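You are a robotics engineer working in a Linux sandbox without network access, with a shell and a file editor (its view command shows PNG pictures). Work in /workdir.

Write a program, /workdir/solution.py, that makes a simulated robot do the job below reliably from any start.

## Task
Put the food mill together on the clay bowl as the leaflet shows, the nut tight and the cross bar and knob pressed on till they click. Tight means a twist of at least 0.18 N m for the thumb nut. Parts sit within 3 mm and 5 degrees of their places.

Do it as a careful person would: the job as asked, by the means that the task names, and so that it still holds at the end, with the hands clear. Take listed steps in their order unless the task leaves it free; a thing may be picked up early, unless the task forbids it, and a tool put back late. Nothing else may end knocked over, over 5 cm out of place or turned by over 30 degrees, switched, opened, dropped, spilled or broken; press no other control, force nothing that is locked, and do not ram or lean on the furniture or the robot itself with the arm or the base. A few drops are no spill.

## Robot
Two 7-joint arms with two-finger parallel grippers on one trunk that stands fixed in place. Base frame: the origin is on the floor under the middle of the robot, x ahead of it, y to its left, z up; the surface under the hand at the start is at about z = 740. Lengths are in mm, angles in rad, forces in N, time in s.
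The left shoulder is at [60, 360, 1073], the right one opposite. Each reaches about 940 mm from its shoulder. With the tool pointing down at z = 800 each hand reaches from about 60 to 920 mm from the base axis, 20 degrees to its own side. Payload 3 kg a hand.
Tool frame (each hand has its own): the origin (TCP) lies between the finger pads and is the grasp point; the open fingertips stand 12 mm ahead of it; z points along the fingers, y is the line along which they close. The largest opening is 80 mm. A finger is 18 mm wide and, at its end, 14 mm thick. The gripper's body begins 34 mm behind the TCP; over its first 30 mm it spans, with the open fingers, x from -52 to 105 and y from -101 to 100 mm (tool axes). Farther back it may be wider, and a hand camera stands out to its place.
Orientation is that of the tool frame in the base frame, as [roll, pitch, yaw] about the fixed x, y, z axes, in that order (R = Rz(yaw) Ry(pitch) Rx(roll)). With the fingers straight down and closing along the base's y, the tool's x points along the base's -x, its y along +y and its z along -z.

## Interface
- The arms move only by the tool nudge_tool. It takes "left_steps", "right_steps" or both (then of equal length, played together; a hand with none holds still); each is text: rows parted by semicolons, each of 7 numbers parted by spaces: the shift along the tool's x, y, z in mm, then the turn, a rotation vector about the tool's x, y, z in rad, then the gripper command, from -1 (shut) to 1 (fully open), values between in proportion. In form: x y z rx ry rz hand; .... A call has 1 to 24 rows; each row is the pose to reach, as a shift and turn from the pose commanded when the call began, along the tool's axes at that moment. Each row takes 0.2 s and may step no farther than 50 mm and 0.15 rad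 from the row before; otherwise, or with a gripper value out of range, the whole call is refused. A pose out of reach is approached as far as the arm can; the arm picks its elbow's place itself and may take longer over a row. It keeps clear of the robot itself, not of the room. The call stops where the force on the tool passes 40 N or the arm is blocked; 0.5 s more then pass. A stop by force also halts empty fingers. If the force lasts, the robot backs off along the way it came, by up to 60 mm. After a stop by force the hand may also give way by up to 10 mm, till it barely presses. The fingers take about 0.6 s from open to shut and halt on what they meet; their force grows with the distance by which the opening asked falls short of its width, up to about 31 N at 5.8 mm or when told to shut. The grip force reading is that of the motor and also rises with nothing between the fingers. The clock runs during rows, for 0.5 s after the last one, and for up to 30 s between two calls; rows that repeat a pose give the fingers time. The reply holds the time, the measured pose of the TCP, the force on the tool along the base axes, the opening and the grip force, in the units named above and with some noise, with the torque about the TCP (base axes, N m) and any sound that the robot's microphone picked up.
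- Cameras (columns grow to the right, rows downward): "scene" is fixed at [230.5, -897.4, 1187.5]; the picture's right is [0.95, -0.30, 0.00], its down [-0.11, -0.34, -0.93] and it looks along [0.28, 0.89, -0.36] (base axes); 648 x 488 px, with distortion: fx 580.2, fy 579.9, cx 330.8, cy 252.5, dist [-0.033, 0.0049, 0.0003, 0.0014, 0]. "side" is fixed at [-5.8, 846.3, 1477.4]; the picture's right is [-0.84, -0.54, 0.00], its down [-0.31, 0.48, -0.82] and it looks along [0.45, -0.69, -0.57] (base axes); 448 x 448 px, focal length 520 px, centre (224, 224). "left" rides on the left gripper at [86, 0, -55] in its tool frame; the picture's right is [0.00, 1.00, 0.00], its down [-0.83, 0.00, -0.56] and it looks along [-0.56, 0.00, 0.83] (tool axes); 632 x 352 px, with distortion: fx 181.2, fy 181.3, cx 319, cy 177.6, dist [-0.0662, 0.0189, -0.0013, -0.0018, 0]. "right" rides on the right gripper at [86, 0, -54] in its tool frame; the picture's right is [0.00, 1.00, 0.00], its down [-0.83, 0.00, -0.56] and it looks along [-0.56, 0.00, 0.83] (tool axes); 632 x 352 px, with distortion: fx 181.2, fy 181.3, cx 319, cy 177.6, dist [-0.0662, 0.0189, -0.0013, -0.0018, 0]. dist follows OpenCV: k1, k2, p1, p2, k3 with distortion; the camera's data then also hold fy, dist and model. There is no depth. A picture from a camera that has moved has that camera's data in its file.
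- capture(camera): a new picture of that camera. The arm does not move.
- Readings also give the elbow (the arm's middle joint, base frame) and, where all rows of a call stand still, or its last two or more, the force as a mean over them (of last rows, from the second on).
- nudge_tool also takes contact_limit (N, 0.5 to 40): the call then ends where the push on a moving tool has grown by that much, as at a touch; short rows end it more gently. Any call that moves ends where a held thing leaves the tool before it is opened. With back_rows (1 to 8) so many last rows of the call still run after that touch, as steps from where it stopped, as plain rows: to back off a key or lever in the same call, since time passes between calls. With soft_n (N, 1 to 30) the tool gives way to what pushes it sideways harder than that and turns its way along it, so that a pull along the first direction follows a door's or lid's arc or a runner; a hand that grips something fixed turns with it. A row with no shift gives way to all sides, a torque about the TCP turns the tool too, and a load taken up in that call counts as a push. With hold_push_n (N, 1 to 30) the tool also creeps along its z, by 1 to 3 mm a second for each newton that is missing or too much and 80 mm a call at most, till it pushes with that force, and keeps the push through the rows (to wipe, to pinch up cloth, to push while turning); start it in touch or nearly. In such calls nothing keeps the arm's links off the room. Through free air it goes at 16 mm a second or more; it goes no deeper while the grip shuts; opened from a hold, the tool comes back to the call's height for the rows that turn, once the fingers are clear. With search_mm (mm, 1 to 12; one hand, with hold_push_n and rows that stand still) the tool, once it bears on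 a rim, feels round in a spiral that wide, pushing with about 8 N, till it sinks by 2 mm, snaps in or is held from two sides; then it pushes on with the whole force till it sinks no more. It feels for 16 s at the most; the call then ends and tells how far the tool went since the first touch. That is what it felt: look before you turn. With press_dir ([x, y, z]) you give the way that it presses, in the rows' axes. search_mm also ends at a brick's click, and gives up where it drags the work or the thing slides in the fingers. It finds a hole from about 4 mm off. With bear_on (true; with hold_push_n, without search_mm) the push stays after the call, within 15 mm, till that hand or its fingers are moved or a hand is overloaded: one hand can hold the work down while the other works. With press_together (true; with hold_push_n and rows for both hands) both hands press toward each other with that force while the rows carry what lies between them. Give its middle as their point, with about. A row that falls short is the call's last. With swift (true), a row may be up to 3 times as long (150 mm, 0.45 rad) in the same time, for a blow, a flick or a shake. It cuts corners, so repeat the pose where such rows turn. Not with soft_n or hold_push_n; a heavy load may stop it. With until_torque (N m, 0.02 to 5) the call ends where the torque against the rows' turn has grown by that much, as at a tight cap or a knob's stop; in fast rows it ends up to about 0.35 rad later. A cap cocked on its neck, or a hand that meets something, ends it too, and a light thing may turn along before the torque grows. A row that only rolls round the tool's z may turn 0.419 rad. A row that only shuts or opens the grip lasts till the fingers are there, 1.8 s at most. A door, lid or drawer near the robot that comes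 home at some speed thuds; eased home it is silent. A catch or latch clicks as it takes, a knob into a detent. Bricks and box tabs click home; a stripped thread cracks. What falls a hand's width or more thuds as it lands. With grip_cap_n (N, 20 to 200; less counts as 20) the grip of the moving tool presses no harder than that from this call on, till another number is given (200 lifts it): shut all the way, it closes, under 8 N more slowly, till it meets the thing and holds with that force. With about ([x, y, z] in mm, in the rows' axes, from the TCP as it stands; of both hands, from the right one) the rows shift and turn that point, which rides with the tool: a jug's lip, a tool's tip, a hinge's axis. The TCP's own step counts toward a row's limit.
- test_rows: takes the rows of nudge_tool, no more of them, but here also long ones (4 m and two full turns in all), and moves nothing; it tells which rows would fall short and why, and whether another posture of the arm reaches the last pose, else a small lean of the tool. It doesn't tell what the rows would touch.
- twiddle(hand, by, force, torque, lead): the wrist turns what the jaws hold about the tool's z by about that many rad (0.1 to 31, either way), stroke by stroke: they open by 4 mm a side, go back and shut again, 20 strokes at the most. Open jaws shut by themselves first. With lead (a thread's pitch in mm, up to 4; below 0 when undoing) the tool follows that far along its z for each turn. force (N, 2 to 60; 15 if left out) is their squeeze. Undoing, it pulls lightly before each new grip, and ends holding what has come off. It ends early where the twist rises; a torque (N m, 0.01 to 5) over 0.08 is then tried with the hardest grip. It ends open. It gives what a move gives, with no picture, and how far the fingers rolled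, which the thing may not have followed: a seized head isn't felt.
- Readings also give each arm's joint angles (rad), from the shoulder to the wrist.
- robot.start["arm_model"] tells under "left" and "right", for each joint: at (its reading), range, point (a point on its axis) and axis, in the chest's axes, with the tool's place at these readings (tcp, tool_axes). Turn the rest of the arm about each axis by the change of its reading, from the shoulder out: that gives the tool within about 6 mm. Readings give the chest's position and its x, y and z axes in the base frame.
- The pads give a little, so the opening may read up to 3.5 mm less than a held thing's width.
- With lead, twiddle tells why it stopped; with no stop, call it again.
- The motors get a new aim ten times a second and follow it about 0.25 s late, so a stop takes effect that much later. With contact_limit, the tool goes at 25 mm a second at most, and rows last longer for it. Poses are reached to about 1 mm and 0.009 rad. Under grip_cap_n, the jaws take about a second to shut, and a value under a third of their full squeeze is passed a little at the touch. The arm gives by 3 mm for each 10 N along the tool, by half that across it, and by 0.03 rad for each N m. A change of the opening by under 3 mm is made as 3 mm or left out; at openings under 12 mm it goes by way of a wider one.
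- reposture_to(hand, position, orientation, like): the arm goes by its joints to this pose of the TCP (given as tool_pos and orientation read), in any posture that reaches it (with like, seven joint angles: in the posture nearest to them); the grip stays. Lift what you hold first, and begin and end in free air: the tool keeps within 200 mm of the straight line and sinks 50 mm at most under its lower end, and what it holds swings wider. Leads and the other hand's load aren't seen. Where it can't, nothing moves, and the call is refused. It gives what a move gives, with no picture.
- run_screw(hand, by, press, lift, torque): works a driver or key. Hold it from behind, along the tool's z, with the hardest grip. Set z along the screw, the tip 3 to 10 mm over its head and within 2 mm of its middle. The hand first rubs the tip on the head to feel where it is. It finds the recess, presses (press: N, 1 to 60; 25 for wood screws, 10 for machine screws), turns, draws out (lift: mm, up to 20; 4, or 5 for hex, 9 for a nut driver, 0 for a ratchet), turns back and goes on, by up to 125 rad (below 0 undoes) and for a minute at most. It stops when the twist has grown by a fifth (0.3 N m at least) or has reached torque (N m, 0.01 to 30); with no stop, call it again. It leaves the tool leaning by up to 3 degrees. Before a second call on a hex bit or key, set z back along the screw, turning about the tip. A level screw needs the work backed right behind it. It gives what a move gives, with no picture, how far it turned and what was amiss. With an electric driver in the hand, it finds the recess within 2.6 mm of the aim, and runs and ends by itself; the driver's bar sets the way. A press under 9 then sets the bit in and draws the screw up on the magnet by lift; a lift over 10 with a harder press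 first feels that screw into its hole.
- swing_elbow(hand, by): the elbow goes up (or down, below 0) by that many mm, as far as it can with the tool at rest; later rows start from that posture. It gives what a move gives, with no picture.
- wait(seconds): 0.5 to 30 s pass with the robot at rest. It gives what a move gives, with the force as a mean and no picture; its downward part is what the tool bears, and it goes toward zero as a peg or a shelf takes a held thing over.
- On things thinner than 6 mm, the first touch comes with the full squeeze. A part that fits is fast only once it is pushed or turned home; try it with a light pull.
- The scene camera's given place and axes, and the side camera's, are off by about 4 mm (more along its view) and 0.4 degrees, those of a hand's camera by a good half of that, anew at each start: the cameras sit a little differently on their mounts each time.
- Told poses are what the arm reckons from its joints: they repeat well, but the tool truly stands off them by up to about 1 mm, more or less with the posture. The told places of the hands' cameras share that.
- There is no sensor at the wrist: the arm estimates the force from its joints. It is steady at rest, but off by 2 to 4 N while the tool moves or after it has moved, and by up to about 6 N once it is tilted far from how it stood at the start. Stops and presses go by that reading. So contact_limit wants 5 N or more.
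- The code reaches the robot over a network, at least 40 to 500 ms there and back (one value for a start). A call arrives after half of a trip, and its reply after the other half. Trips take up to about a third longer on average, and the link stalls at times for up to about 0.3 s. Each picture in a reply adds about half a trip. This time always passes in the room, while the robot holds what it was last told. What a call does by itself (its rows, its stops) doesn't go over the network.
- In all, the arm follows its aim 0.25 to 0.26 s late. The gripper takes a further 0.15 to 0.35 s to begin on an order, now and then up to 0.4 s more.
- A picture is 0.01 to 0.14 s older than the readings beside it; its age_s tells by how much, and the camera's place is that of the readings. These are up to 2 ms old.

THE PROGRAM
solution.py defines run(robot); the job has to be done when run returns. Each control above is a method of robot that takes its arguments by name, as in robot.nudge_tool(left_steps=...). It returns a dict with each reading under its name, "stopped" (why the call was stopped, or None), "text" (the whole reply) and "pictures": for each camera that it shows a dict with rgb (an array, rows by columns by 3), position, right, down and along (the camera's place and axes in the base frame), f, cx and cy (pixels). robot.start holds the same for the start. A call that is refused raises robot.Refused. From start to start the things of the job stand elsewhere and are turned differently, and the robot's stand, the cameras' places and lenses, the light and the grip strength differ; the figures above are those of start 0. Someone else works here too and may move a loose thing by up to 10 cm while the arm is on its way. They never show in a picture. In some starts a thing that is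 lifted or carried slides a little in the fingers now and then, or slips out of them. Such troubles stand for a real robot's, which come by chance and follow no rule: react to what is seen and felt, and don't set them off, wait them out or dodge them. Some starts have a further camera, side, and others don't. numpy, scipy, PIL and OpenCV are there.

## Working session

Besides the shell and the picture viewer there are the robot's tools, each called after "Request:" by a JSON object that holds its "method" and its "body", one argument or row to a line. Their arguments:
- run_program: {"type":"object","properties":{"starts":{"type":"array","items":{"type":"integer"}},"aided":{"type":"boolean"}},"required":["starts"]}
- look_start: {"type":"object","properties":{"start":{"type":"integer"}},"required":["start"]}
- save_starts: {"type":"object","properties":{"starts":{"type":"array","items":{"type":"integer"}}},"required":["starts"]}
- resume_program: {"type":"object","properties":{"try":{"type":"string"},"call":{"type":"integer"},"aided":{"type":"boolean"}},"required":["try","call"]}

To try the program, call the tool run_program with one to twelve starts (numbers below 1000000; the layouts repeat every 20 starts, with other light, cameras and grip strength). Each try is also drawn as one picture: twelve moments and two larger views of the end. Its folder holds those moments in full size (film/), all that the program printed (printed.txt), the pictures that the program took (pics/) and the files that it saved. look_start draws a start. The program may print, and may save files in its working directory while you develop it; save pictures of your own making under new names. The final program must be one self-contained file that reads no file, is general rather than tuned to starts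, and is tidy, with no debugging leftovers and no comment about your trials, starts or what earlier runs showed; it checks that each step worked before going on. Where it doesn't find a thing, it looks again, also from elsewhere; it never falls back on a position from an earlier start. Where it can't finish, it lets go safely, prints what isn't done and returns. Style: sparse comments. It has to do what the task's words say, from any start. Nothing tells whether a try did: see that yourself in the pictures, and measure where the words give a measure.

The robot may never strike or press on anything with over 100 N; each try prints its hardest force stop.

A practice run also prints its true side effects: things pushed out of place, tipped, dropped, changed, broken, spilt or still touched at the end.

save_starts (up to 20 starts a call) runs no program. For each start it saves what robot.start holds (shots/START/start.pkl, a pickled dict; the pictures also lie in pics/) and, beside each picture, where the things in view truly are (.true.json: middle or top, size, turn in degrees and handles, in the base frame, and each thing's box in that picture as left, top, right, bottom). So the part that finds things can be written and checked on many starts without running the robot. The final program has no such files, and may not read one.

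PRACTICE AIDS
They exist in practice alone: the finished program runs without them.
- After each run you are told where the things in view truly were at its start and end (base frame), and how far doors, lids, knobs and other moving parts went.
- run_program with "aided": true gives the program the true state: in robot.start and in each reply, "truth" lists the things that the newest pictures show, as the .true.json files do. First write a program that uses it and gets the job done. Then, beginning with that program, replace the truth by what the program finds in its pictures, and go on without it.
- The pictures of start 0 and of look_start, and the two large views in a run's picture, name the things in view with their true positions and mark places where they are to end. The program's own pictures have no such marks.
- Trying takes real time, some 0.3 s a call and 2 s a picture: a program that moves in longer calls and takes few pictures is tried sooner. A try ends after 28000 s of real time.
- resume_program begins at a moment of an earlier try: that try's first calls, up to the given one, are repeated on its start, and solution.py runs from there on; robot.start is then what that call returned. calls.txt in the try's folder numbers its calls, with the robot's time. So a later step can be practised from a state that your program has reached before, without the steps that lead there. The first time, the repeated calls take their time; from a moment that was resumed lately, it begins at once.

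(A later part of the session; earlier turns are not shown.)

```bash
cd /workdir && cat src/d_vision.py src/e_arm.py
```

```text
# ---------------------------------------------------------------- pictures

MOUNT = Pose([85.65, 0, -54.55], Rotation.from_euler("xyz", [-34.22, 0, 90], degrees=True).as_matrix())
TINTS = {"table": (0, 0), "steel": (0.31, -0.02), "green": (0.09, 0.36), "brass": (1.05, 0.22),
         "wood": (0.85, 0.07), "clay": (1.3, -0.12)}
COLOURS = [*TINTS, "coil"]


def chroma(rgb):
    red, green, blue = np.moveaxis(np.log(cv2.GaussianBlur(rgb.astype(np.float32), (0, 0), 0.7) + 6), 2, 0)
    return np.dstack([red - blue, green - (red + blue) / 2])


def camera_pose(picture):
    axes = np.array([picture["right"], picture["down"], picture["along"]]).T
    return Pose(picture["position"], Rotation.from_matrix(axes).as_matrix())


def sample(image, uv, how=cv2.INTER_LINEAR):
    return cv2.remap(image, np.asarray(uv, np.float32), None, how)


class View:
    """One picture of a hand camera."""

    def __init__(self, picture, tool, mount, gap, table_tint):
        self.rgb, self.tool, self.mount, self.gap = picture["rgb"].astype(np.float32), tool, mount, gap
        self.pose = tool @ mount
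        self.focal = vec(picture["f"], picture.get("fy", picture["f"]))
        self.centre = vec(picture["cx"], picture["cy"])
        self.dist = picture.get("dist", np.zeros(5))
        smooth = cv2.GaussianBlur(self.rgb, (0, 0), 0.7)
        self.slopes = cv2.Scharr(smooth, -1, 1, 0) / 32, cv2.Scharr(smooth, -1, 0, 1) / 32
        tint = chroma(self.rgb) - table_tint
        misfit = np.dstack([((tint - t) ** 2 * (1, 6)).sum(2) for t in TINTS.values()]).astype(np.float32)
        likeness = np.exp((misfit.min(2, keepdims=True) - misfit) / 0.04)
        shares = likeness / likeness.sum(2, keepdims=True)
        sparkle = np.sqrt(np.abs(cv2.cornerMinEigenVal(np.log(smooth.mean(2) + 20), 3, 3)))
        self.colours = np.dstack([shares, np.clip(sparkle / 0.04 - 0.4, 0, 1) * (0.3 + 0.7 * shares[..., 1])])
        self.clear = self.past_the_hand()

    def past_the_hand(self):
        clear = np.ones(self.rgb.shape[:2], np.uint8)
        clear[:3] = clear[:, :3] = clear[:, -3:] = 0
        clear[round(self.pixels(self.mount.inv([20, 0, -33]))[1]):] = 0
        for side in (-1, 1):
            for joint in (((0, 15, 12), (0, 17, -7)), ((7, 17, -7), (13, 27, -22)), ((11, 27, -22), (11, 27, -40))):
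                corners = [(x, side * (self.gap / 2 + y), z) for x in (-10, 10) for *ys, z in joint for y in ys]
                cv2.fillConvexPoly(clear, cv2.convexHull(np.int32(self.pixels(self.mount.inv(corners)).round())), 0)
        return cv2.erode(clear, np.ones((3, 3))).astype(np.float32)

    def from_tool(self):
        """The same picture with the tool's frame as the world."""
        view = copy.copy(self)
        view.pose = self.mount
        return view

    def without(self, points):
        """The same picture, blind within the points' outline."""
        view = copy.copy(self)
        hull = cv2.convexHull(np.int32(self.project(points).clip(-500, 1500).round()))
        view.clear = cv2.polylines(cv2.fillConvexPoly(self.clear.copy(), hull, 0), [hull], True, 0, 7)
        return view

    def pixels(self, points):
        depth = np.maximum(points[..., 2], 1)
        x, y = np.clip(points[..., 0] / depth, -3, 3), np.clip(points[..., 1] / depth, -3, 3)
        k1, k2, p1, p2 = self.dist[:4]
        r2 = x * x + y * y
        swell = 1 + k1 * r2 + k2 * r2 * r2
        bent = x * swell + 2 * p1 * x * y + p2 * (r2 + 2 * x * x), y * swell + p1 * (r2 + 2 * y * y) + 2 * p2 * x * y
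        return self.centre + self.focal * np.stack(bent, -1)

    def project(self, points):
        return self.pixels(self.pose.inv(points))

    def sees(self, points):
        return sample(self.clear, self.project(points)[None])[0] > 0.9

    def contrast(self, colour, points):
        """The share of the colour within the points' outline, less its share just outside."""
        uv = self.project(points)
        hull = cv2.convexHull(np.int32((16 * uv.clip(-500, 1500)).round()))
        zones = np.zeros(self.clear.shape, np.uint8)
        for zone, width in ((2, round(8 + 1200 / max(norm(points[0] - self.pose.p), 60))), (0, 3)):
            cv2.polylines(zones, [hull], True, zone, width, shift=4)
        zones = cv2.fillConvexPoly(zones, hull, 1, shift=4) * self.clear
        share = self.colours[..., COLOURS.index(colour)]
        inside, outside = share[zones == 1], share[zones == 2]
        return inside.mean() - outside.mean() if min(len(inside), len(outside)) > 20 else 0.0

    def find_edges(self, uv, normals, reach):
        """For each pixel, the way along its normal to the best edge nearby, and that edge's strength."""
        steps = np.arange(-reach - 0.5, reach + 0.51, 0.5)
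        gx, gy = (sample(g, uv[:, None] + steps[:, None] * normals[:, None], cv2.INTER_CUBIC) for g in self.slopes)
        nx, ny = normals.T[:, :, None, None]
        across = np.linalg.norm(gx * nx + gy * ny, axis=2)
        clean = np.maximum(across - 1.5 * np.linalg.norm(gx * ny - gy * nx, axis=2), 0)
        peak = (across[:, 1:-1] >= across[:, :-2]) & (across[:, 1:-1] > across[:, 2:])
        merit = peak * np.sqrt(clean[:, 1:-1]) * np.exp(-(steps[1:-1] / reach) ** 2)
        row, best = np.arange(len(uv)), merit.argmax(1) + 1
        before, at, after = (across[row, best + k] for k in (-1, 0, 1))
        offset = steps[best] + np.clip(0.25 * (before - after) / np.minimum(before - 2 * at + after, -1e-6), -1, 1)
        return offset, np.clip((clean[row, best] - 1.5) / 5, 0, 1) * (merit.max(1) > 0)


def calibrate(views):
    """The camera's true place on the hand, from where the dark pads of the open fingers show."""
    edges = (((8.2, 49.9, -4.2), (8.2, 49.8, 9.1), (0, 1, 0)), ((7, 48.9, -5.15), (-8.3, 48.9, -5.15), (0, 1, 0)),
             ((-9.3, 43, -5.15), (-9.3, 48, -5.15), (-1, 0, 0)), ((8.2, 42, 10.15), (8.2, 48.5, 10.15), (0, 0, 1)))
    outside, inside = (np.vstack([(np.linspace(a, b, 8) + k * vec(*out)) * (1, side, 1)
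                                  for a, b, out in edges for side in (-1, 1)]) for k in (0.5, -0.5))
    grey = cv2.GaussianBlur(np.mean([view.rgb.mean(2) for view in views], 0), (0, 0), 0.6)
    shift = np.zeros(3)
    for step in (1, 0.2, 0.05):
        shifts = shift + step * np.mgrid[-8:9, -8:9, -8:9].reshape(3, -1).T
        light, dark = (sample(grey, views[0].pixels(MOUNT.inv(points - shifts[:, None])), cv2.INTER_CUBIC)
                       for points in (outside, inside))
        shift = shifts[np.sqrt(np.maximum(light - dark, 0)).sum(1).argmax()]
    return MOUNT.moved(shift)


def matches(shape, pose, view, others, reach):
    """Pairs the shape's edges with the picture's: offsets, strengths and their change with the pose."""
    points, tangents, shown = shape.edges(pose.inv(view.pose.p))
    points, tangents = pose(points[shown]), tangents[shown] @ pose.R.T
    shown = view.sees(points) if len(points) else np.zeros(0, bool)
    for other, where in others:
        shown &= ~other.hides(where.inv(points), where.inv(view.pose.p))
    if shown.sum() < 4:
        return np.zeros(0), np.zeros(0), np.zeros((0, 6))
    points, tangents = points[shown], tangents[shown]
    uv = view.project(points)
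    slope = np.stack([view.project(points + 0.01 * axis) - uv for axis in np.eye(3)], -1) / 0.01
    along = unit(np.einsum("nij,nj->ni", slope, tangents))
    normals = np.c_[along[:, 1], -along[:, 0]]
    change = np.einsum("ni,nij->nj", normals, slope)
    return *view.find_edges(uv, normals, reach), np.c_[change, np.cross(points - pose.p, change)]


def fit(shape, guess, views, slack, others=(), reaches=(6, 6, 4, 3, 2, 2, 1.5)):
    """Moves the shape onto the pictures' edges, held to the guess by the slack in x, y, z and the three turns.

    Returns the pose and the share of the shape's edges that the pictures bear out.
    """
    pose, hold = guess, np.diag(1 / np.maximum(slack, 1e-4) ** 2)
    for reach in reaches:
        offset, strength, change = map(np.concatenate, zip(*(matches(shape, pose, v, others, reach) for v in views)))
        if len(offset) < 12:
            return guess, 0.0
        away = np.r_[pose.p - guess.p, rotvec(pose.R @ guess.R.T)]
        step = np.zeros(6)
        for _ in range(3):
            weight = 0.7 * strength / (1 + ((offset - change @ step) / (reach / 4)) ** 2)
            step = np.linalg.solve(change.T @ (change * weight[:, None]) + hold,
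                                   change.T @ (offset * weight) - hold @ away)
        pose = pose.moved(step[:3], step[3:])
    return pose, float(np.mean(np.sqrt(strength) * np.exp(-((offset - change @ step) / 0.8) ** 2)))


class Chart:
    """What several views show of a patch of the table, in level layers."""

    CELL, RIM = 2.0, 130

    def __init__(self, views, low, high):
        self.views, self.low, self.layers = views, vec(*low), {}
        self.size = tuple(8 * np.ceil((vec(*high) - self.low) / self.CELL / 8).astype(int))

    def places(self, cells):
        return self.low + self.CELL * np.asarray(cells, float)

    def layer(self, z):
        """The share of each colour, then the strength of edges as cosine and sine of twice their direction."""
        z = 4 * round(z / 4)
        if z not in self.layers:
            coarse = self.places(np.moveaxis(np.mgrid[:self.size[0]:8, :self.size[1]:8], 0, 2) + 3.5)
            points = np.dstack([coarse, np.full(coarse.shape[:2], z)])
            total, weights = 0, 1e-3
            for view in self.views:
                ray = view.pose.p - points
                nearness = (ray[..., 2] / np.linalg.norm(ray, axis=2)) ** 4
                grid = cv2.resize(np.dstack([view.project(points), nearness]).astype(np.float32), self.size[::-1])
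                uv = np.ascontiguousarray(grid[..., :2])
                weight = (grid[..., 2] * sample(view.clear, uv))[..., None]
                gx, gy = (cv2.Sobel(sample(view.rgb, uv), -1, *d, scale=1 / 8) for d in ((0, 1), (1, 0)))
                xx, yy, xy = (cv2.transform(g, np.ones((1, 3))) for g in (gx * gx, gy * gy, gx * gy))
                edges = np.dstack([yy - xx, -2 * xy]) / (xx + yy + 40)[..., None]
                total = total + weight * np.dstack([sample(view.colours, uv), edges])
                weights = weights + weight
            self.layers[z] = np.moveaxis(cv2.GaussianBlur(total / weights, (0, 0), 0.6), 2, 0).astype(np.float16)
        return self.layers[z]

    def cover(self, points, margin):
        """The cells that lie within the margin of the points' outline."""
        cells = np.int32(((points[:, :2] - self.low) / self.CELL).round())[:, ::-1]
        hull = cv2.convexHull(np.ascontiguousarray(cells))
        mask = cv2.fillConvexPoly(np.zeros(self.size, np.uint8), hull, 1)
        return cv2.polylines(mask, [hull], True, 1, max(1, round(2 * margin / self.CELL))) > 0

    def search(self, kind, rest, allowed, count=3):
        """The likeliest poses of a thing that lies as in the rest pose, turned and shifted on the level."""
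        rows, columns = np.nonzero(allowed)
        if not len(rows):
            return []
        corner, size = np.array([rows.min(), columns.min()]), (np.ptp(rows) + 1, np.ptp(columns) + 1)
        padded = functools.cache(lambda z, channel: np.pad(self.layer(z)[channel].astype(np.float32), self.RIM))
        colour = COLOURS.index(kind.colour)
        points, tangents, spots, halo = kind.template(rest)
        best, best_yaw = np.full(size, -1, np.float32), np.zeros(size, np.float32)
        for yaw in kind.yaws(rest):
            spin = upright((0, 0, 0), yaw)
            twice = 2 * (np.arctan2(tangents[:, 1], tangents[:, 0]) + yaw)
            terms = ((points, -2, kind.crisp * np.cos(twice)), (points, -1, kind.crisp * np.sin(twice)),
                     (spots, colour, np.full(len(spots), 0.6)), (halo, colour, np.full(len(halo), -0.6)))
            score = np.zeros(size, np.float32)
            for where, channel, weights in terms:
                cells = (self.RIM + corner + spin(where)[:, :2] / self.CELL).round().astype(int)
                for (i, j), z, weight in zip(cells, where[:, 2], weights / len(where)):
                    cv2.scaleAdd(padded(4 * round(z / 4), channel)[i:i + size[0], j:j + size[1]], weight, score, score)
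            best_yaw[score > best] = yaw
            best = np.maximum(best, score)
        best[~allowed[corner[0]:, corner[1]:][:size[0], :size[1]]] = -1
        peaks = np.argwhere((best == ndimage.maximum_filter(best, 9)) & (best > 0.1))
        peaks = sorted(map(tuple, peaks), key=lambda cell: -best[cell])[:count]
        return [(float(best[c]), upright((*self.places(corner + c), 0), best_yaw[c]) @ rest) for c in peaks]

    def table_top(self):
        labels, count = ndimage.label(self.layer(TABLE)[0] > 0.7)
        largest = labels == 1 + np.argmax(np.bincount(labels.ravel(), minlength=2)[1:])
        return self.cover(self.places(np.argwhere(largest)), 1) if count else largest


def judge(kind, guess, views, slack, others=(), reaches=(6, 6, 4, 3, 2, 2, 1.5)):
    """Fits the thing, and rates the result by its edges and by its colour against that of its surroundings."""
    pose, support = fit(kind.shape, guess, views, slack, others, reaches)
    contrast = np.mean([view.contrast(kind.colour, pose(kind.patch)) for view in views])
    return kind.crisp * support + (1.5 - kind.crisp) * contrast, pose


def nearest_views(views, point, count=5):
    return sorted((v for v in views if v.sees(point[None])[0]), key=lambda v: norm(v.pose.p - point))[:count] or views


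def find(kind, chart, allowed, board=None, last=None):
    """The best rated pose of the thing in the allowed cells of the chart."""
    on_board = beside_board = allowed
    if board is not None and len(kind.rests) > 1:
        on_board = allowed & chart.cover(board(BOARD.patch), 4)
        beside_board = allowed & ~chart.cover(board(BOARD.patch * 0.95), 1)
    guesses = []
    for rest in kind.rests:
        raised = rest(kind.bulk)[:, 2].min() > TABLE + 4
        guesses += chart.search(kind, rest, on_board if raised else beside_board, 2)
    guesses = [guess for _, guess in sorted(guesses, key=lambda guess: -guess[0])[:6]]
    if kind in (BOARD, CRANK):
        guesses += [guess @ upright(2 * kind.middle * (1, 1, 0), math.pi) for guess in guesses]
    rated = [judge(kind, guess, nearest_views(chart.views, guess(kind.middle)), kind.slack)
             for guess in guesses + [last] * (last is not None)]
    return max(rated, key=lambda found: found[0], default=(0.0, None))


# ---------------------------------------------------------------- arms

DOWN = np.diag([-1.0, 1, -1])
SHUT, WIDE = 0.0, 80.0
UPPER_ARM, FOREARM = 326.6, 392.8


class Trouble(Exception):
    """A step went wrong."""


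def straight(start, end, pace):
    way, angle = start.apart(end)
    count = max(1, math.ceil(max(way / pace, angle / 0.11)))
    spin = rotvec(end.R @ start.R.T)
    return [start.moved((end.p - start.p) * k / count, spin * k / count) for k in range(1, count + 1)]


def backed(tool, way):
    return tool.moved(-way * tool.R[:, 2])


class Arm:
    def __init__(self, robot, name, readings):
        self.robot, self.name, self.readings = robot, name, readings
        self.side = 1 if name == "left" else -1
        self.shoulder = readings["chest position"] + vec(60, 360 * self.side, 0)
        self.rest = hand_pose((360, 540 * self.side, 1075), 0, -0.17)
        self.opening, self.load, self.held, self.heard = WIDE, None, None, ""
        self.mount, self.bias, self.tint = MOUNT, np.zeros(3), np.zeros(2)

    def reading(self, name):
        return np.array(self.readings[f"{self.name}_{name}"], float)

    @property
    def pose(self):
        return Pose(self.reading("tool_pos"), Rotation.from_euler("xyz", self.reading("orientation")).as_matrix())

    @property
    def gap(self):
        return float(self.reading("finger_gap"))

    def shot(self):
        picture = self.robot.capture(camera=self.name)["pictures"][self.name]
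        return picture, self.pose, self.gap

    def view(self, picture, _, gap):
        return View(picture, (camera_pose(picture) @ MOUNT.inv).moved(-self.bias), self.mount, gap, self.tint)

    def look(self):
        return self.view(*self.shot())

    def calibrate(self, shots):
        self.bias = np.median([(camera_pose(picture) @ MOUNT.inv).p - tool.p for picture, tool, _ in shots], 0)
        tints = np.vstack([chroma(picture["rgb"])[:222:3, ::3].reshape(-1, 2) for picture, _, _ in shots])
        self.tint = np.median(tints[tints[:, 0] < np.percentile(tints[:, 0], 15) + 0.05], 0)
        self.mount = calibrate([self.view(*shot) for shot in shots])

    def skeleton(self, tool):
        """The elbow and the wrist for this pose, and by roughly how many mm it lies within the arm's reach."""
        along = tool.R[:, 2]
        out = level(heading(tool.p - 207 * along - self.shoulder))
        ahead = unit(np.cross(along, np.cross(UP, out)))
        wrist = tool.p - 207 * along - 88 * ahead
        span = norm(wrist - self.shoulder)
        fold = math.acos(np.clip((span ** 2 + FOREARM ** 2 - UPPER_ARM ** 2) / (2 * span * FOREARM), -1, 1))
        dip = fold - math.asin((wrist - self.shoulder)[2] / span)
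        elbow = wrist - FOREARM * (math.cos(dip) * out - math.sin(dip) * UP)
        bend = math.atan2(-along[2], along @ out) - dip + 0.21
        roll = math.atan2(tool.R[:, 0] @ np.cross(along, ahead), -tool.R[:, 0] @ ahead)
        ease = min(UPPER_ARM + FOREARM - 8 - span, span - 250, 150 * (bend + 0.3), 150 * (2.6 - bend),
                   150 * (2.75 - abs(wrap(roll + 0.785 * self.side))))
        return elbow, wrist, ease

    def polar(self, tool):
        out, yaw, middle = tool.p - self.shoulder, Pose(R=tool.R @ DOWN).yaw, -0.785 * self.side
        lean = rotvec(turn(-yaw * UP) @ tool.R @ DOWN)
        return vec(norm(out[:2]), heading(out), out[2], middle + wrap(yaw - heading(out) - middle), *lean)

    def swing(self, start, end, pace=40.0):
        """Poses on a way round the shoulder that keeps the wrist within its range."""
        a, b = self.polar(start), self.polar(end)
        count = max(1, math.ceil(start.apart(end)[0] / pace))
        while True:
            poses = [Pose(self.shoulder + v[0] * level(v[1]) + v[2] * UP, turn((v[1] + v[3]) * UP) @ turn(v[4:]) @ DOWN)
                     for v in np.linspace(a, b, count + 1)]
            excess = max(max(way / pace, angle * 330 / pace) for way, angle in map(Pose.apart, poses, poses[1:]))
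            if excess <= 1:
                return poses[1:]
            count = math.ceil(count * excess)

    def rows(self, poses):
        rows, last = [], np.zeros(3)
        for step in (self.pose.inv @ pose for pose in poses):
            spin = rotvec(step.R)
            last = min(spin, spin - 2 * math.pi * unit(spin), key=lambda s: norm(s - last))
            rows.append(" ".join(f"{v:.4f}" for v in (*step.p, *last, self.opening / 40 - 1)))
        return {f"{self.name}_steps": "; ".join(rows)}

    def reaches(self, *stations):
        poses = [pose for a, b in zip((self.pose, *stations), stations) for pose in self.swing(a, b, 260)]
        try:
            return "short" not in self.robot.test_rows(**self.rows(poses))["text"]
        except self.robot.Refused:
            return False

    def nudge(self, poses, **options):
        try:
            reply = self.robot.nudge_tool(**self.rows(poses), **options)
        except self.robot.Refused as refusal:
            raise Trouble(f"a move was refused: {refusal}") from None
        self.readings.update(reply)
        self.heard += " ".join(line for line in reply["text"].splitlines() if "heard" in line)
        log_call(self, poses, options, reply)  # dev
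        if self.load and self.gap < max(self.load.width - 5, 1):
            self.load = None
            raise Trouble("it slipped out of the fingers")
        return reply["stopped"]

    def follow(self, poses, **options):
        """Plays the poses, and tells whether a limit given in the options ended the move."""
        count = math.ceil(len(poses) / 24)
        for k in range(count):
            batch = poses[len(poses) * k // count:len(poses) * (k + 1) // count]
            stopped = self.nudge(batch, **options)
            if stopped and options:
                return True
            way, angle = self.pose.apart(batch[-1])
            if stopped or way > 9 or angle > 0.035:
                raise Trouble(f"the {self.name} arm fell short: {stopped or 'out of reach'}")
        return False

    def move(self, goal, pace=30.0, **options):
        return self.follow(straight(self.pose, goal, pace), **options)

    def settle(self, goal, pace=30.0):
        for _ in range(4):
            self.move(goal, pace)
            way, angle = self.pose.apart(goal)
            if way < 0.3 and angle < 0.003:
                break

    def jaws(self, opening, **options):
        self.opening = opening
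        if opening != SHUT:
            self.load = None
        self.nudge([self.pose] * 2, **options)
```

```bash
cd /workdir && cat src/f_plan.py src/g_job.py
```

```text
# ---------------------------------------------------------------- grips and clearance

class Part:
    """How a thing is held, and where it goes.

    Its seat is given in its base's frame. It may first touch at lead above the seat, and has gone in at leeway.
    """

    def __init__(self, kind, width, grips, base, seat, lead, leeway, clicks=False):
        self.kind, self.width, self.grips, self.opening = kind, width, grips, max(width + 13, 24)
        self.base, self.seat, self.lead, self.leeway, self.clicks = base, upright(seat), lead, leeway, clicks


def stem_grips(z, steep_z=None):
    grips = []
    for yaw in np.linspace(0, 2 * math.pi, ROUND, endpoint=False):
        grips += [(hand_pose((0, 0, z), yaw, pitch), 8 * pitch ** 2 + abs(pitch)) for pitch in (0, 0.2, -0.2, -0.45)]
        if steep_z:
            grips += [(backed(hand_pose((0, 0, steep_z), yaw, pitch), 6.5), 6) for pitch in (0.75, -0.8, -1.05, -1.2)]
    return grips


def flat_grips(places):
    return [(hand_pose((x, 0, z + 6 * abs(pitch)), yaw, pitch), cost + 8 * pitch ** 2 + abs(pitch))
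            for x, z, cost in places for yaw in (0, math.pi) for pitch in (0, 0.2, -0.2, -0.45)]


def wall_grips():
    return [(hand_pose(78.2 * level(a) + 57 * UP, a + side * math.pi / 2, 0, side * WALL_LEAN), abs(math.cos(a)))
            for a in np.radians([*range(30, 151, 15), 210, 225, 240, 300, 315, 330]) for side in (-1, 1)]


PARTS = {part.kind: part for part in (
    Part(HOPPER, 3.8, wall_grips(), BOWL, (0, 0, 51), 16, 5),
    Part(SIEVE, 12, stem_grips(24), HOPPER, (0, 0, 3), 16, 16),
    Part(PADDLE, 12, stem_grips(64), SIEVE, (0, 0, 3), 20, 6),
    Part(SPRING, 19.4, stem_grips(33, 28), PADDLE, (0, 0, 28), 66, 9),
    Part(BAR, 24, flat_grips([(0, 13, 0), (22, 13, 2), (-22, 13, 2)]), HOPPER, (0, 0, 70), 30, 7.5, clicks=True),
    Part(CRANK, 18, flat_grips([(26, 13.5, 0), (36, 13.5, 0.2), (46, 13.5, 0.6), (30, 15.5, 1)]),
         PADDLE, (0, 0, 74), 20, 3.5),
    Part(NUT, 25.4, stem_grips(14.5), PADDLE, (0, 0, 88), 6, 2.2),
    Part(KNOB, 31, stem_grips(28, 28), CRANK, (CRANK_PIN, 0, 8), 20, 9, clicks=True))}


def box_gap(points, low, high):
    return math.sqrt((np.maximum(np.maximum(low - points, points - high), 0) ** 2).sum(1).min(initial=1e6))


def clearance(arm, tool, opening, cloud):
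    """How far the fingertips, and the rest of the hand and the forearm, stay from the cloud and the table."""
    half = opening / 2
    boxes = np.array([((-9.5, half, -6), (9.5, half + 14, 10)), ((-10.5, half + 7, -34), (10.5, half + 27, -9)),
                      ((-26, 0, -100), (26, 102, -34)), ((-52, 0, -85), (-26, 25, -42)),
                      ((26, 0, -105), (80, 8, -66)), ((-50, 0, -250), (70, 90, -102))])
    elbow, wrist, _ = arm.skeleton(tool)
    balls = [(tool((93, 0, -66)), 20)] + [(wrist + way * unit(elbow - wrist), 66) for way in (0, 90, 180)]
    points = tool.inv(cloud)
    points = points[(np.abs(points[:, :2]) < 150).all(1) & (points[:, 2] < 60)]
    points[:, 1] = np.abs(points[:, 1])
    up = tool.R[2] * (1, -np.sign(tool.R[2, 1]), 1)
    gaps = [min(box_gap(points, *ends), tool.p[2] + (ends * up).min(0).sum() - TABLE) for ends in boxes]
    for centre, radius in balls:
        near = cloud[cloud[:, 2] > centre[2] - radius - 50]
        gaps.append(min(box_gap(near, centre, centre), centre[2] - TABLE) - radius)
    return min(gaps[:2]), min(gaps[2:])


def strain(arm, tool, opening, cloud):
    """How awkward the pose is: infinite where it is out of reach or too close to anything."""
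    ease = min(arm.skeleton(pose)[2] for pose in (tool, tool.raised(70)))
    if ease < 0 or tool.R[2, 2] > -0.3:
        return math.inf
    tips, body = np.min([clearance(arm, pose, opening, cloud) for pose in (tool, backed(tool, 45))], 0)
    if tips < 1 or body < 4:
        return math.inf
    return 25 / (ease + 8) + 2 / min(tips, 5) + 15 / min(body, 40) + (1 + tool.R[2, 2])


def holding_poses(shaft, towards):
    """The hand that forks the crank's pin, and the one that turns the nut, for the paddle at shaft."""
    fork = hand_pose(shaft + 72 * level(towards) + 99 * UP, towards + math.pi, 1.05)
    return fork, hand_pose(shaft + 101.5 * UP, towards)


# ---------------------------------------------------------------- the scene

SURVEY = ((380, 110, 0), (680, 130, 0), (760, 430, 0), (600, 470, -1.2))
SECOND_SURVEY = ((450, 0, 0.6), (620, 20, -0.6), (700, 290, 0.6), (420, 330, -0.7))
THINGS = (BOWL, HOPPER, BOARD, LEAFLET, BAR, SIEVE, PADDLE, KNOB, NUT, CRANK, SPRING)
SURE = 0.52


class Scene:
    """Where the things were last seen, and which of them belong to the mill by now."""

    def __init__(self):
        self.poses, self.mill, self.table = {}, [], None

    def cloud(self, near=None, without=(), poses=None):
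        poses = {**self.poses, **(poses or {})}
        points = np.vstack([np.zeros((0, 3))] + [pose(k.bulk) for k, pose in poses.items() if k not in without])
        return points if near is None else points[np.linalg.norm(points[:, :2] - near[:2], axis=1) < 420]

    def others(self, kind):
        return [(other.shape, self.poses[other]) for other in self.mill if other is not kind]

    def search(self, kind, chart, known):
        allowed = chart.cover(self.table, 4)
        for other in known:
            alike = other.colour == kind.colour or (kind is SPRING and other is not BOARD)
            if other is not kind and (alike or other in (BOWL, HOPPER, LEAFLET)):
                allowed &= ~chart.cover(self.poses[other](other.bulk * (0.8 if other is BOWL else 1)), 4)
        rating, pose = find(kind, chart, allowed, self.poses.get(BOARD), self.poses.get(kind))
        note("search", kind, rating, pose)  # dev
        return pose if rating > SURE else None

    def survey(self, views):
        chart = Chart(views, (150, -700), (1150, 800))
        if self.table is None:
            self.table = chart.places(np.argwhere(chart.table_top()))
        known = list(self.mill)
        for kind in THINGS:
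            pose = None if kind in self.mill else self.search(kind, chart, known)
            if pose is not None:
                self.poses[kind] = pose
                known.append(kind)
        self.poses = {kind: self.poses[kind] for kind in known}

    def spot(self, kind, views):
        """Looks for a loose thing round its last place. The newest view has to show it, too."""
        middle = self.poses[kind](kind.middle)[:2]
        pose = self.search(kind, Chart(views, middle - 160, middle + 160), self.poses)
        if pose is not None:
            self.poses[kind] = pose
        return pose is not None and judge(kind, pose, views[-1:], np.zeros(6), reaches=(2,))[0] > 0.7 * SURE

    def spot_mill(self, views):
        """Measures the hopper on the bowl, and takes the parts in it along."""
        last, slack = self.poses[HOPPER], (5, 5, 1, 0.004, 0.004, 0.1)
        pose, support = fit(HOPPER.shape, last, views, slack, self.others(HOPPER))
        note("mill", HOPPER, support, pose)  # dev
        if support < 0.33:
            chart = Chart(views, last.p[:2] - 160, last.p[:2] + 160)
            guesses = chart.search(HOPPER, upright(last.p * UP), np.ones(chart.size, bool))
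            fits = [fit(HOPPER.shape, guess, views, slack, self.others(HOPPER)) for _, guess in guesses]
            pose, support = max(fits + [(pose, support)], key=lambda found: found[1])
        if support < 0.25:
            raise Trouble("the mill is not where it was")
        pose = upright(pose.p, pose.yaw)
        for kind in self.mill:
            if kind is not BOWL or norm(pose.p - last.p) > 12:
                self.poses[kind] = pose @ last.inv @ self.poses[kind]

    def refine(self, kind, views, slack):
        pose, support = fit(kind.shape, self.poses[kind], views, slack, self.others(kind), (4, 3, 2, 2, 1.5))
        note("refine", kind, support, pose)  # dev
        if support > 0.25:
            self.poses[kind] = pose
        return support > 0.25

    def seats(self, part):
        """The poses in which the part is in its place."""
        seat = self.poses[part.base] @ part.seat
        yaw = self.mill_yaw(part.kind)
        return [upright(seat.p, yaw + 2 * math.pi * k / part.kind.turns) for k in range(part.kind.turns)]

    def mill_yaw(self, kind):
        if kind is HOPPER:
            return self.hopper_yaw
        yaw = self.poses[HOPPER].yaw
        return yaw + wrap(self.poses[PADDLE].yaw - yaw, math.pi / 2) if kind is CRANK else yaw


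# ---------------------------------------------------------------- the job

STROKE = 0.73
NUDGES = [(0, 0)] + [tuple(r * level(a + r)[:2]) for r in (1.1, 2.1) for a in np.arange(4) * math.pi / 2]


class Job:
    def __init__(self, robot):
        readings = dict(robot.start)
        self.arms = [Arm(robot, name, readings) for name in ("left", "right")]
        self.scene = Scene()

    # ---- getting about

    def fits_through(self, arm, tool, cloud, margin):
        gaps = list(clearance(arm, tool, arm.gap, cloud))
        if arm.load:
            bulk, pose = arm.load.kind.bulk, tool @ arm.held
            gaps += [box_gap(pose.inv(cloud), bulk.min(0), bulk.max(0)), pose(bulk)[:, 2].min() - TABLE]
        return min(gaps) > margin

    def obstacles(self, arm, near=None):
        return self.scene.cloud(near, [arm.load.kind] if arm.load else [])

    def travel(self, arm, goal):
        start, cloud, pace = arm.pose, self.obstacles(arm), 28.0 if arm.load else 40.0
        far = norm((goal.p - start.p)[:2]) > 110 or start.apart(goal)[1] > 0.5
        hang = start.p[2] - (start @ arm.held)(arm.load.kind.bulk)[:, 2].min() if arm.load else 12
        z = max(start.p[2], goal.p[2], (TABLE + 110 + hang) * far, 1075 * (LEAFLET not in self.scene.poses and far))
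        while True:
            across = arm.swing(start.at_height(z), goal.at_height(z), pace)
            if z > 1120 or all(self.fits_through(arm, pose, cloud, 22 if far else 10) for pose in across):
                break
            z += 20
        rise = straight(start, start.at_height(z), pace) + [start.at_height(z)] if z > start.p[2] + 5 else []
        drop = across[-1:] + straight(across[-1], goal, 25) if z > goal.p[2] + 5 else []
        arm.follow(rise + across + drop)

    def park(self, arm):
        if arm.pose.apart(arm.rest)[0] > 20:
            self.travel(arm, arm.rest)

    def make_way(self, arm):
        for other in self.arms:
            if other is not arm:
                self.park(other)

    def look_from(self, arm, tool, offsets):
        """Views from beside and above the tool pose, each as far up as it takes to be clear."""
        views, cloud = [], self.obstacles(arm, tool.p)
        for aside, above in offsets:
            pose = tool.moved(aside * unit(tool.R[:, 1] * (1, 1, 0)) + above * UP)
            while arm.skeleton(pose)[2] < 0 and norm((pose.p - arm.shoulder)[:2]) > 500:
                pose = pose.moved(8 * unit((arm.shoulder - pose.p) * (1, 1, 0)))
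                if norm(pose.p - tool.p) > 160:
                    break
            while pose.p[2] < 1100 and not self.fits_through(arm, pose, cloud, 12):
                pose = pose.raised(10)
            self.travel(arm, pose)
            views.append(arm.look())
        return views

    def survey(self, stations=SURVEY):
        views = []
        for arm in self.arms:
            self.make_way(arm)
            arm.opening, shots = WIDE, []
            for x, y, yaw in stations:
                self.travel(arm, hand_pose((x, y * arm.side, 1075), yaw * arm.side, -0.17))
                shots.append(arm.shot())
            self.park(arm)
            shots.append(arm.shot())
            if arm.mount is MOUNT:
                arm.calibrate(shots)
            views += [arm.view(*shot) for shot in shots]
        self.scene.survey(views)

    def require(self, *kinds):
        for stations in (SURVEY, SECOND_SURVEY, None):
            missing = [kind.name for kind in kinds if kind not in self.scene.poses]
            if not missing:
                return
            if stations is None:
                raise Trouble(f"the {missing[0]} was not found")
            self.survey(stations)

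    # ---- planning

    def options(self, part, start, goals, poses=None):
        """Ways to take the part from start to one of the goals, the easiest first."""
        kind, costs, options = part.kind, {}, []
        clouds = {"from": self.scene.cloud(start.p, poses={**(poses or {}), kind: start})}
        if goals:
            clouds["to"] = self.scene.cloud(goals[0].p, [kind], poses)

        def cost(arm, tool, where):
            key = (arm.name, where, *np.round([*tool.p, *30 * tool.R.ravel()]))
            if key not in costs:
                costs[key] = strain(arm, tool, part.opening, clouds[where])
            return costs[key]

        fallen = start.tilt > 0.6
        starts = [start] + [start @ Pose(2 * kind.middle * UP, turn([math.pi, 0, 0]))] * (fallen and kind is SPRING)
        for arm, pose, (grip, bother) in itertools.product(self.arms, starts, part.grips):
            if (bother >= 6) == fallen and (taking := bother + cost(arm, pose @ grip, "from")) < math.inf:
                ends = [(cost(arm, (goal @ grip).raised(self.release_height(part, grip, goal) + 3), "to"), goal)
                        for goal in goals] or [(0, None)]
                placing, goal = min(ends, key=lambda end: end[0])
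                if placing < math.inf:
                    options.append((taking + placing, arm, pose @ grip, grip, goal))
        return sorted(options, key=lambda option: option[0])

    @staticmethod
    def release_height(part, grip, goal):
        """How far above its seat the part is let go, where the hand would otherwise meet the hopper."""
        if goal.p[2] < TABLE + 30:
            return 0.0
        if part.kind is SIEVE:
            return 11.5 + 120 * abs(grip.R[2, 0])
        return 42.0 if part.kind is SPRING and grip.R[2, 2] > -0.8 else 30 * abs(grip.R[2, 0]) * (part.kind is SPRING)

    def free_places(self, part):
        """Poses on bare table, far from other things and within reach of both arms."""
        kind, hull = part.kind, cv2.convexHull(np.float32(self.scene.table))
        cloud, radius = self.scene.cloud(without=[kind])[::3], np.linalg.norm(kind.bulk[:, :2], axis=1).max()
        rated = []
        for x, y in itertools.product(range(300, 860, 35), range(-420, 421, 35)):
            room = (np.linalg.norm(cloud[:, :2] - (x, y), axis=1) - 0.7 * np.minimum(cloud[:, 2] - TABLE, 100)).min()
            reach = max(norm(arm.shoulder[:2] - (x, y)) for arm in self.arms)
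            if room > radius + 15 and cv2.pointPolygonTest(hull, (x, y), True) > radius + 25:
                rated.append((max(reach - 700, 0) - min(room - radius, 70), x, y))
        chosen = []
        for _, x, y in sorted(rated):
            if all(math.dist((x, y), place) > 100 for place in chosen):
                chosen.append((x, y))
        count = ROUND // 2 if kind.turns < ROUND else ROUND
        return [[upright((x, y, TABLE), 2 * math.pi * k / count) for k in range(count)] for x, y in chosen[:6]]

    def first_in_reach(self, part, options):
        for _, arm, tool, grip, goal in options[:60:3]:
            self.make_way(arm)
            end = (goal @ grip).raised(self.release_height(part, grip, goal))
            if arm.reaches(tool.raised(110), tool, tool.raised(110), end.raised(80), end):
                return arm, tool, grip, goal
        return None

    def plan(self, part):
        """A way straight to the part's seat, else to a place on the table from which there is one."""
        start, seats = self.scene.poses[part.kind], self.scene.seats(part)
        direct = self.options(part, start, seats)
        note("options", part.kind, [(round(o[0], 1), o[1].name) for o in direct[:2]])  # dev
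        if choice := self.first_in_reach(part, [option for option in direct if option[0] < 5 + 7 * (start.tilt > 0.6)]):
            return choice
        relays = []
        for places in self.free_places(part):
            for goals in [places] if part.kind.turns == ROUND else [[place] for place in places]:
                if there := self.options(part, start, goals):
                    onward = self.options(part, there[0][-1], seats)
                    relays += [(onward[0][0] + option[0], *option[1:]) for option in there[:6] if onward]
            if len(relays) > 10:
                break
        note("relays", part.kind, [(round(o[0], 1), o[1].name) for o in sorted(relays, key=lambda o: o[0])[:2]])  # dev
        if choice := self.first_in_reach(part, sorted(direct + relays, key=lambda option: option[0])):
            return choice
        raise Trouble(f"no way to take the {part.kind.name}")

    def teams(self, shaft, towards, cloud):
        """The arms that could hold the crank and turn the nut, the easiest pair first."""
        fork, wrench = holding_poses(shaft, towards)
        teams = []
        for holder, turner in itertools.permutations(self.arms):
            cost = strain(holder, fork, 30, cloud) + strain(holder, backed(fork, 50), 30, cloud)
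            cost += max(strain(turner, wrench.moved(spin=k * STROKE * UP), 36, cloud) for k in (-1, 1))
            cost += abs(wrap(heading(holder.shoulder - shaft) - towards)) ** 2
            cost += 4 * max(0, math.cos(heading(turner.shoulder - shaft) - towards))
            teams += [(cost, holder, turner)] * (cost < math.inf)
        return sorted(teams, key=lambda team: team[0])

    def choose_hopper_yaw(self):
        """The crank has to point at an arm that can hold it, and the handle must not bar the way to the parts."""
        scene, rated = self.scene, []
        seat = (scene.poses[BOWL] @ PARTS[HOPPER].seat).p
        for yaw in np.linspace(-math.pi, math.pi, 24, endpoint=False):
            mill = {HOPPER: upright(seat, yaw)}
            teams = self.teams(seat + 6 * UP, yaw, scene.cloud(seat, [k for k in PARTS if k is not HOPPER], mill))
            if not teams:
                continue
            cost, bulk = teams[0][0], mill[HOPPER](HOPPER.bulk[::4])
            for kind in (k for k in PARTS if k is not HOPPER and k in scene.poses):
                points = scene.poses[kind](kind.bulk[::4])
                apart = np.linalg.norm(points[:, None, :2] - bulk[:, :2], axis=2).min()
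                if apart < 130:
                    taking = self.options(PARTS[kind], scene.poses[kind], [], mill)
                    cost += min(taking[0][0] if taking else 20, 20) - 1.5 + 30 * (apart < 8)
            placing = self.options(PARTS[HOPPER], scene.poses[HOPPER], list(mill.values()))
            rated.append((cost + min(placing[0][0] if placing else 8, 8), yaw, teams[0][1]))
        note("yaws", [(round(c, 1), round(math.degrees(y))) for c, y, _ in sorted(rated, key=lambda r: r[0])[:4]])  # dev
        for _, yaw, holder in sorted(rated, key=lambda r: r[0]):
            fork = holding_poses(seat + 6 * UP, yaw)[0]
            if holder.reaches(backed(fork, 50).raised(60), backed(fork, 50), fork):
                scene.hopper_yaw = yaw
                return
        raise Trouble("no arm could hold the crank")

    # ---- taking and placing

    def take(self, part):
        """Picks the part up, and tells with which arm and where it is to go."""
        kind, scene = part.kind, self.scene
        for _ in range(4):
            self.require(kind)
            arm, tool, grip, goal = self.plan(part)
            expected = scene.poses[kind]
            arm.opening = part.opening
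            views = self.look_from(arm, tool, ((-35, 85), (35, 85), (0, 45)))
            if not scene.spot(kind, views):
                if not scene.spot(kind, self.look_from(arm, tool, ((40, 170), (-40, 150)))):
                    del scene.poses[kind]
                continue
            seen = self.alike(kind, scene.poses[kind], expected)
            tool = seen @ expected.inv @ tool
            shift, angle = seen.apart(expected)
            if shift < 15 and angle < 0.25 and strain(arm, tool, part.opening, scene.cloud(tool.p)) < math.inf:
                break
        else:
            raise Trouble(f"the {kind.name} was not in sight")
        arm.settle(backed(tool, 30))
        note("grasp", kind, tool)  # dev
        if arm.move(tool, 3.5, contact_limit=7) and norm(arm.pose.p - tool.p) > 3:
            raise Trouble(f"something is in the way to the {kind.name}")
        arm.held = arm.pose.inv @ tool @ grip.inv
        arm.jaws(SHUT, grip_cap_n=200)
        if not max(part.width - 4, 1.5) < arm.gap < part.width + 3:
            raise Trouble(f"the fingers missed the {kind.name}")
        arm.load = part
        arm.move(arm.pose.raised(25), 6)
        return arm, goal

    @staticmethod
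    def alike(kind, pose, reference):
        """Of the poses that look the same as this one, the nearest to the reference."""
        poses = [pose] + [pose @ Pose(2 * kind.middle * UP, turn([math.pi, 0, 0]))] * (kind is SPRING)
        pose = min(poses, key=lambda p: norm(p.R[:, 2] - reference.R[:, 2]))
        twist = (pose.inv @ reference).yaw
        return pose @ upright((0, 0, 0), twist - (kind.turns < ROUND) * wrap(twist, 2 * math.pi / kind.turns))

    def check_load(self, arm, views):
        """Measures how the part sits in the fingers."""
        kind, views = arm.load.kind, [view.from_tool() for view in views]
        spin = 0.05 if kind is PADDLE else 0.02
        snug = fit(kind.shape, arm.held, views, (0.5, 0.4, 0.5, 0.01, 0.02, spin), reaches=(4, 3, 2, 2, 1.5))
        note("snug", kind, snug[1], arm.held, snug[0])  # dev
        slid = [fit(kind.shape, (Pose((x, 0, z), turn([0, pivot, 0])) @ arm.held), views, (3, 0.4, 3, 0.01, 0.1, spin))
                for x, z, pivot in ((0, 0, 0), (0, 5, 0), (4, 2, 0), (-4, 2, 0), (0, 2, 0.2), (0, 2, -0.2))]
        slid = max(slid, key=lambda found: found[1])
        note("slid", kind, slid[1], arm.held, slid[0])  # dev
        arm.held = slid[0] if slid[1] > 1.15 * snug[1] + 0.03 and kind is not SPRING else snug[0]

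    def set_down(self, arm, goal):
        part = arm.load
        self.check_load(arm, self.look_from(arm, goal @ arm.held.inv, ((0, 40),)))
        tool = goal @ arm.held.inv
        arm.move(tool.raised(10))
        arm.move(tool.raised(-4), 1.5, contact_limit=6)
        self.let_go(arm)

    def let_go(self, arm):
        part = arm.load
        self.scene.poses[part.kind] = arm.pose @ arm.held
        arm.jaws(part.opening)
        arm.move(backed(arm.pose, 45), 12)

    def insert(self, arm, goal):
        part, scene = arm.load, self.scene
        kind = part.kind
        hover = max(part.lead, scene.cloud(without=set(THINGS) - {BOWL, *scene.mill})[:, 2].max() - goal.p[2]) + 14
        views = self.look_from(arm, goal @ arm.held.inv, ((-32, hover + 10), (32, hover + 10), (0, hover)))
        self.check_load(arm, views)
        views = [view.without((view.tool @ arm.held)(kind.bulk)) for view in views]
        if kind is HOPPER:
            scene.spot(BOWL, views)
        else:
            scene.spot_mill(views)
            if part.base is not HOPPER:
                scene.refine(part.base, views, (0.7, 0.7, 0.3, 0.003, 0.003, 0.05))
        seat = min(scene.seats(part), key=lambda pose: pose.apart(goal)[1])
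        tool = seat @ arm.held.inv
        above = self.release_height(part, arm.held.inv, seat)
        note("seat", kind, seat, tool)  # dev
        arm.settle(tool.raised(hover))
        for nudge in NUDGES:
            aim = tool.moved((*nudge, 0))
            arm.settle(aim.raised(part.lead + 4), 12)
            arm.move(aim.raised(above or -1.5), 1.8, contact_limit=6)
            short = arm.pose.p[2] - tool.p[2]
            note("down", kind, nudge, short)  # dev
            if short < max(part.leeway, above + 4):
                break
            arm.move(arm.pose.raised(part.lead + 4 - short), 5)
        else:
            raise Trouble(f"the {kind.name} does not go on")
        if part.clicks:
            self.press_home(arm)
        self.let_go(arm)
        scene.poses[kind] = seat
        return tool

    def press_home(self, arm):
        arm.heard = ""
        for limit in (10, 14, 18, 22, 26, 30):
            arm.move(arm.pose.raised(-6 - 0.35 * limit), 1.2, contact_limit=limit)
            note("press", limit, arm.heard, arm.pose)  # dev
            if "snap" in arm.heard or "click" in arm.heard:
                return
        raise Trouble("it did not click")

    def confirm(self, arm, part, tool):
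        """Checks from two sides that the part sits in its place."""
        kind, scene = part.kind, self.scene
        views = self.look_from(arm, tool, ((35, 70), (-35, 70)))
        seat = scene.poses[kind]
        if kind is HOPPER:
            scene.mill = [BOWL]
        else:
            scene.spot_mill(views)
        pose, support = fit(kind.shape, seat, views, (2, 2, 2, 0.03, 0.03, 0.1), scene.others(kind))
        note("confirm", kind, support, seat, pose)  # dev
        scene.poses[kind] = seat if kind is SPRING else upright((*pose.p[:2], seat.p[2]), pose.yaw)
        scene.mill.append(kind)

    def mount(self, part):
        for _ in range(8):
            try:
                arm, goal = self.take(part)
                if goal.p[2] < TABLE + 30:
                    self.set_down(arm, goal)
                    continue
                self.confirm(arm, part, self.insert(arm, goal))
                return
            except Trouble as trouble:
                print(f"{part.kind.name}: {trouble}")
                raise  # dev
        raise Trouble(f"the {part.kind.name} is not in its place")

    def assemble(self):
        self.require(BOWL, HOPPER)
        self.choose_hopper_yaw()
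        for kind, part in PARTS.items():
            self.mount(part)
            if kind is NUT:
                return  # dev
```

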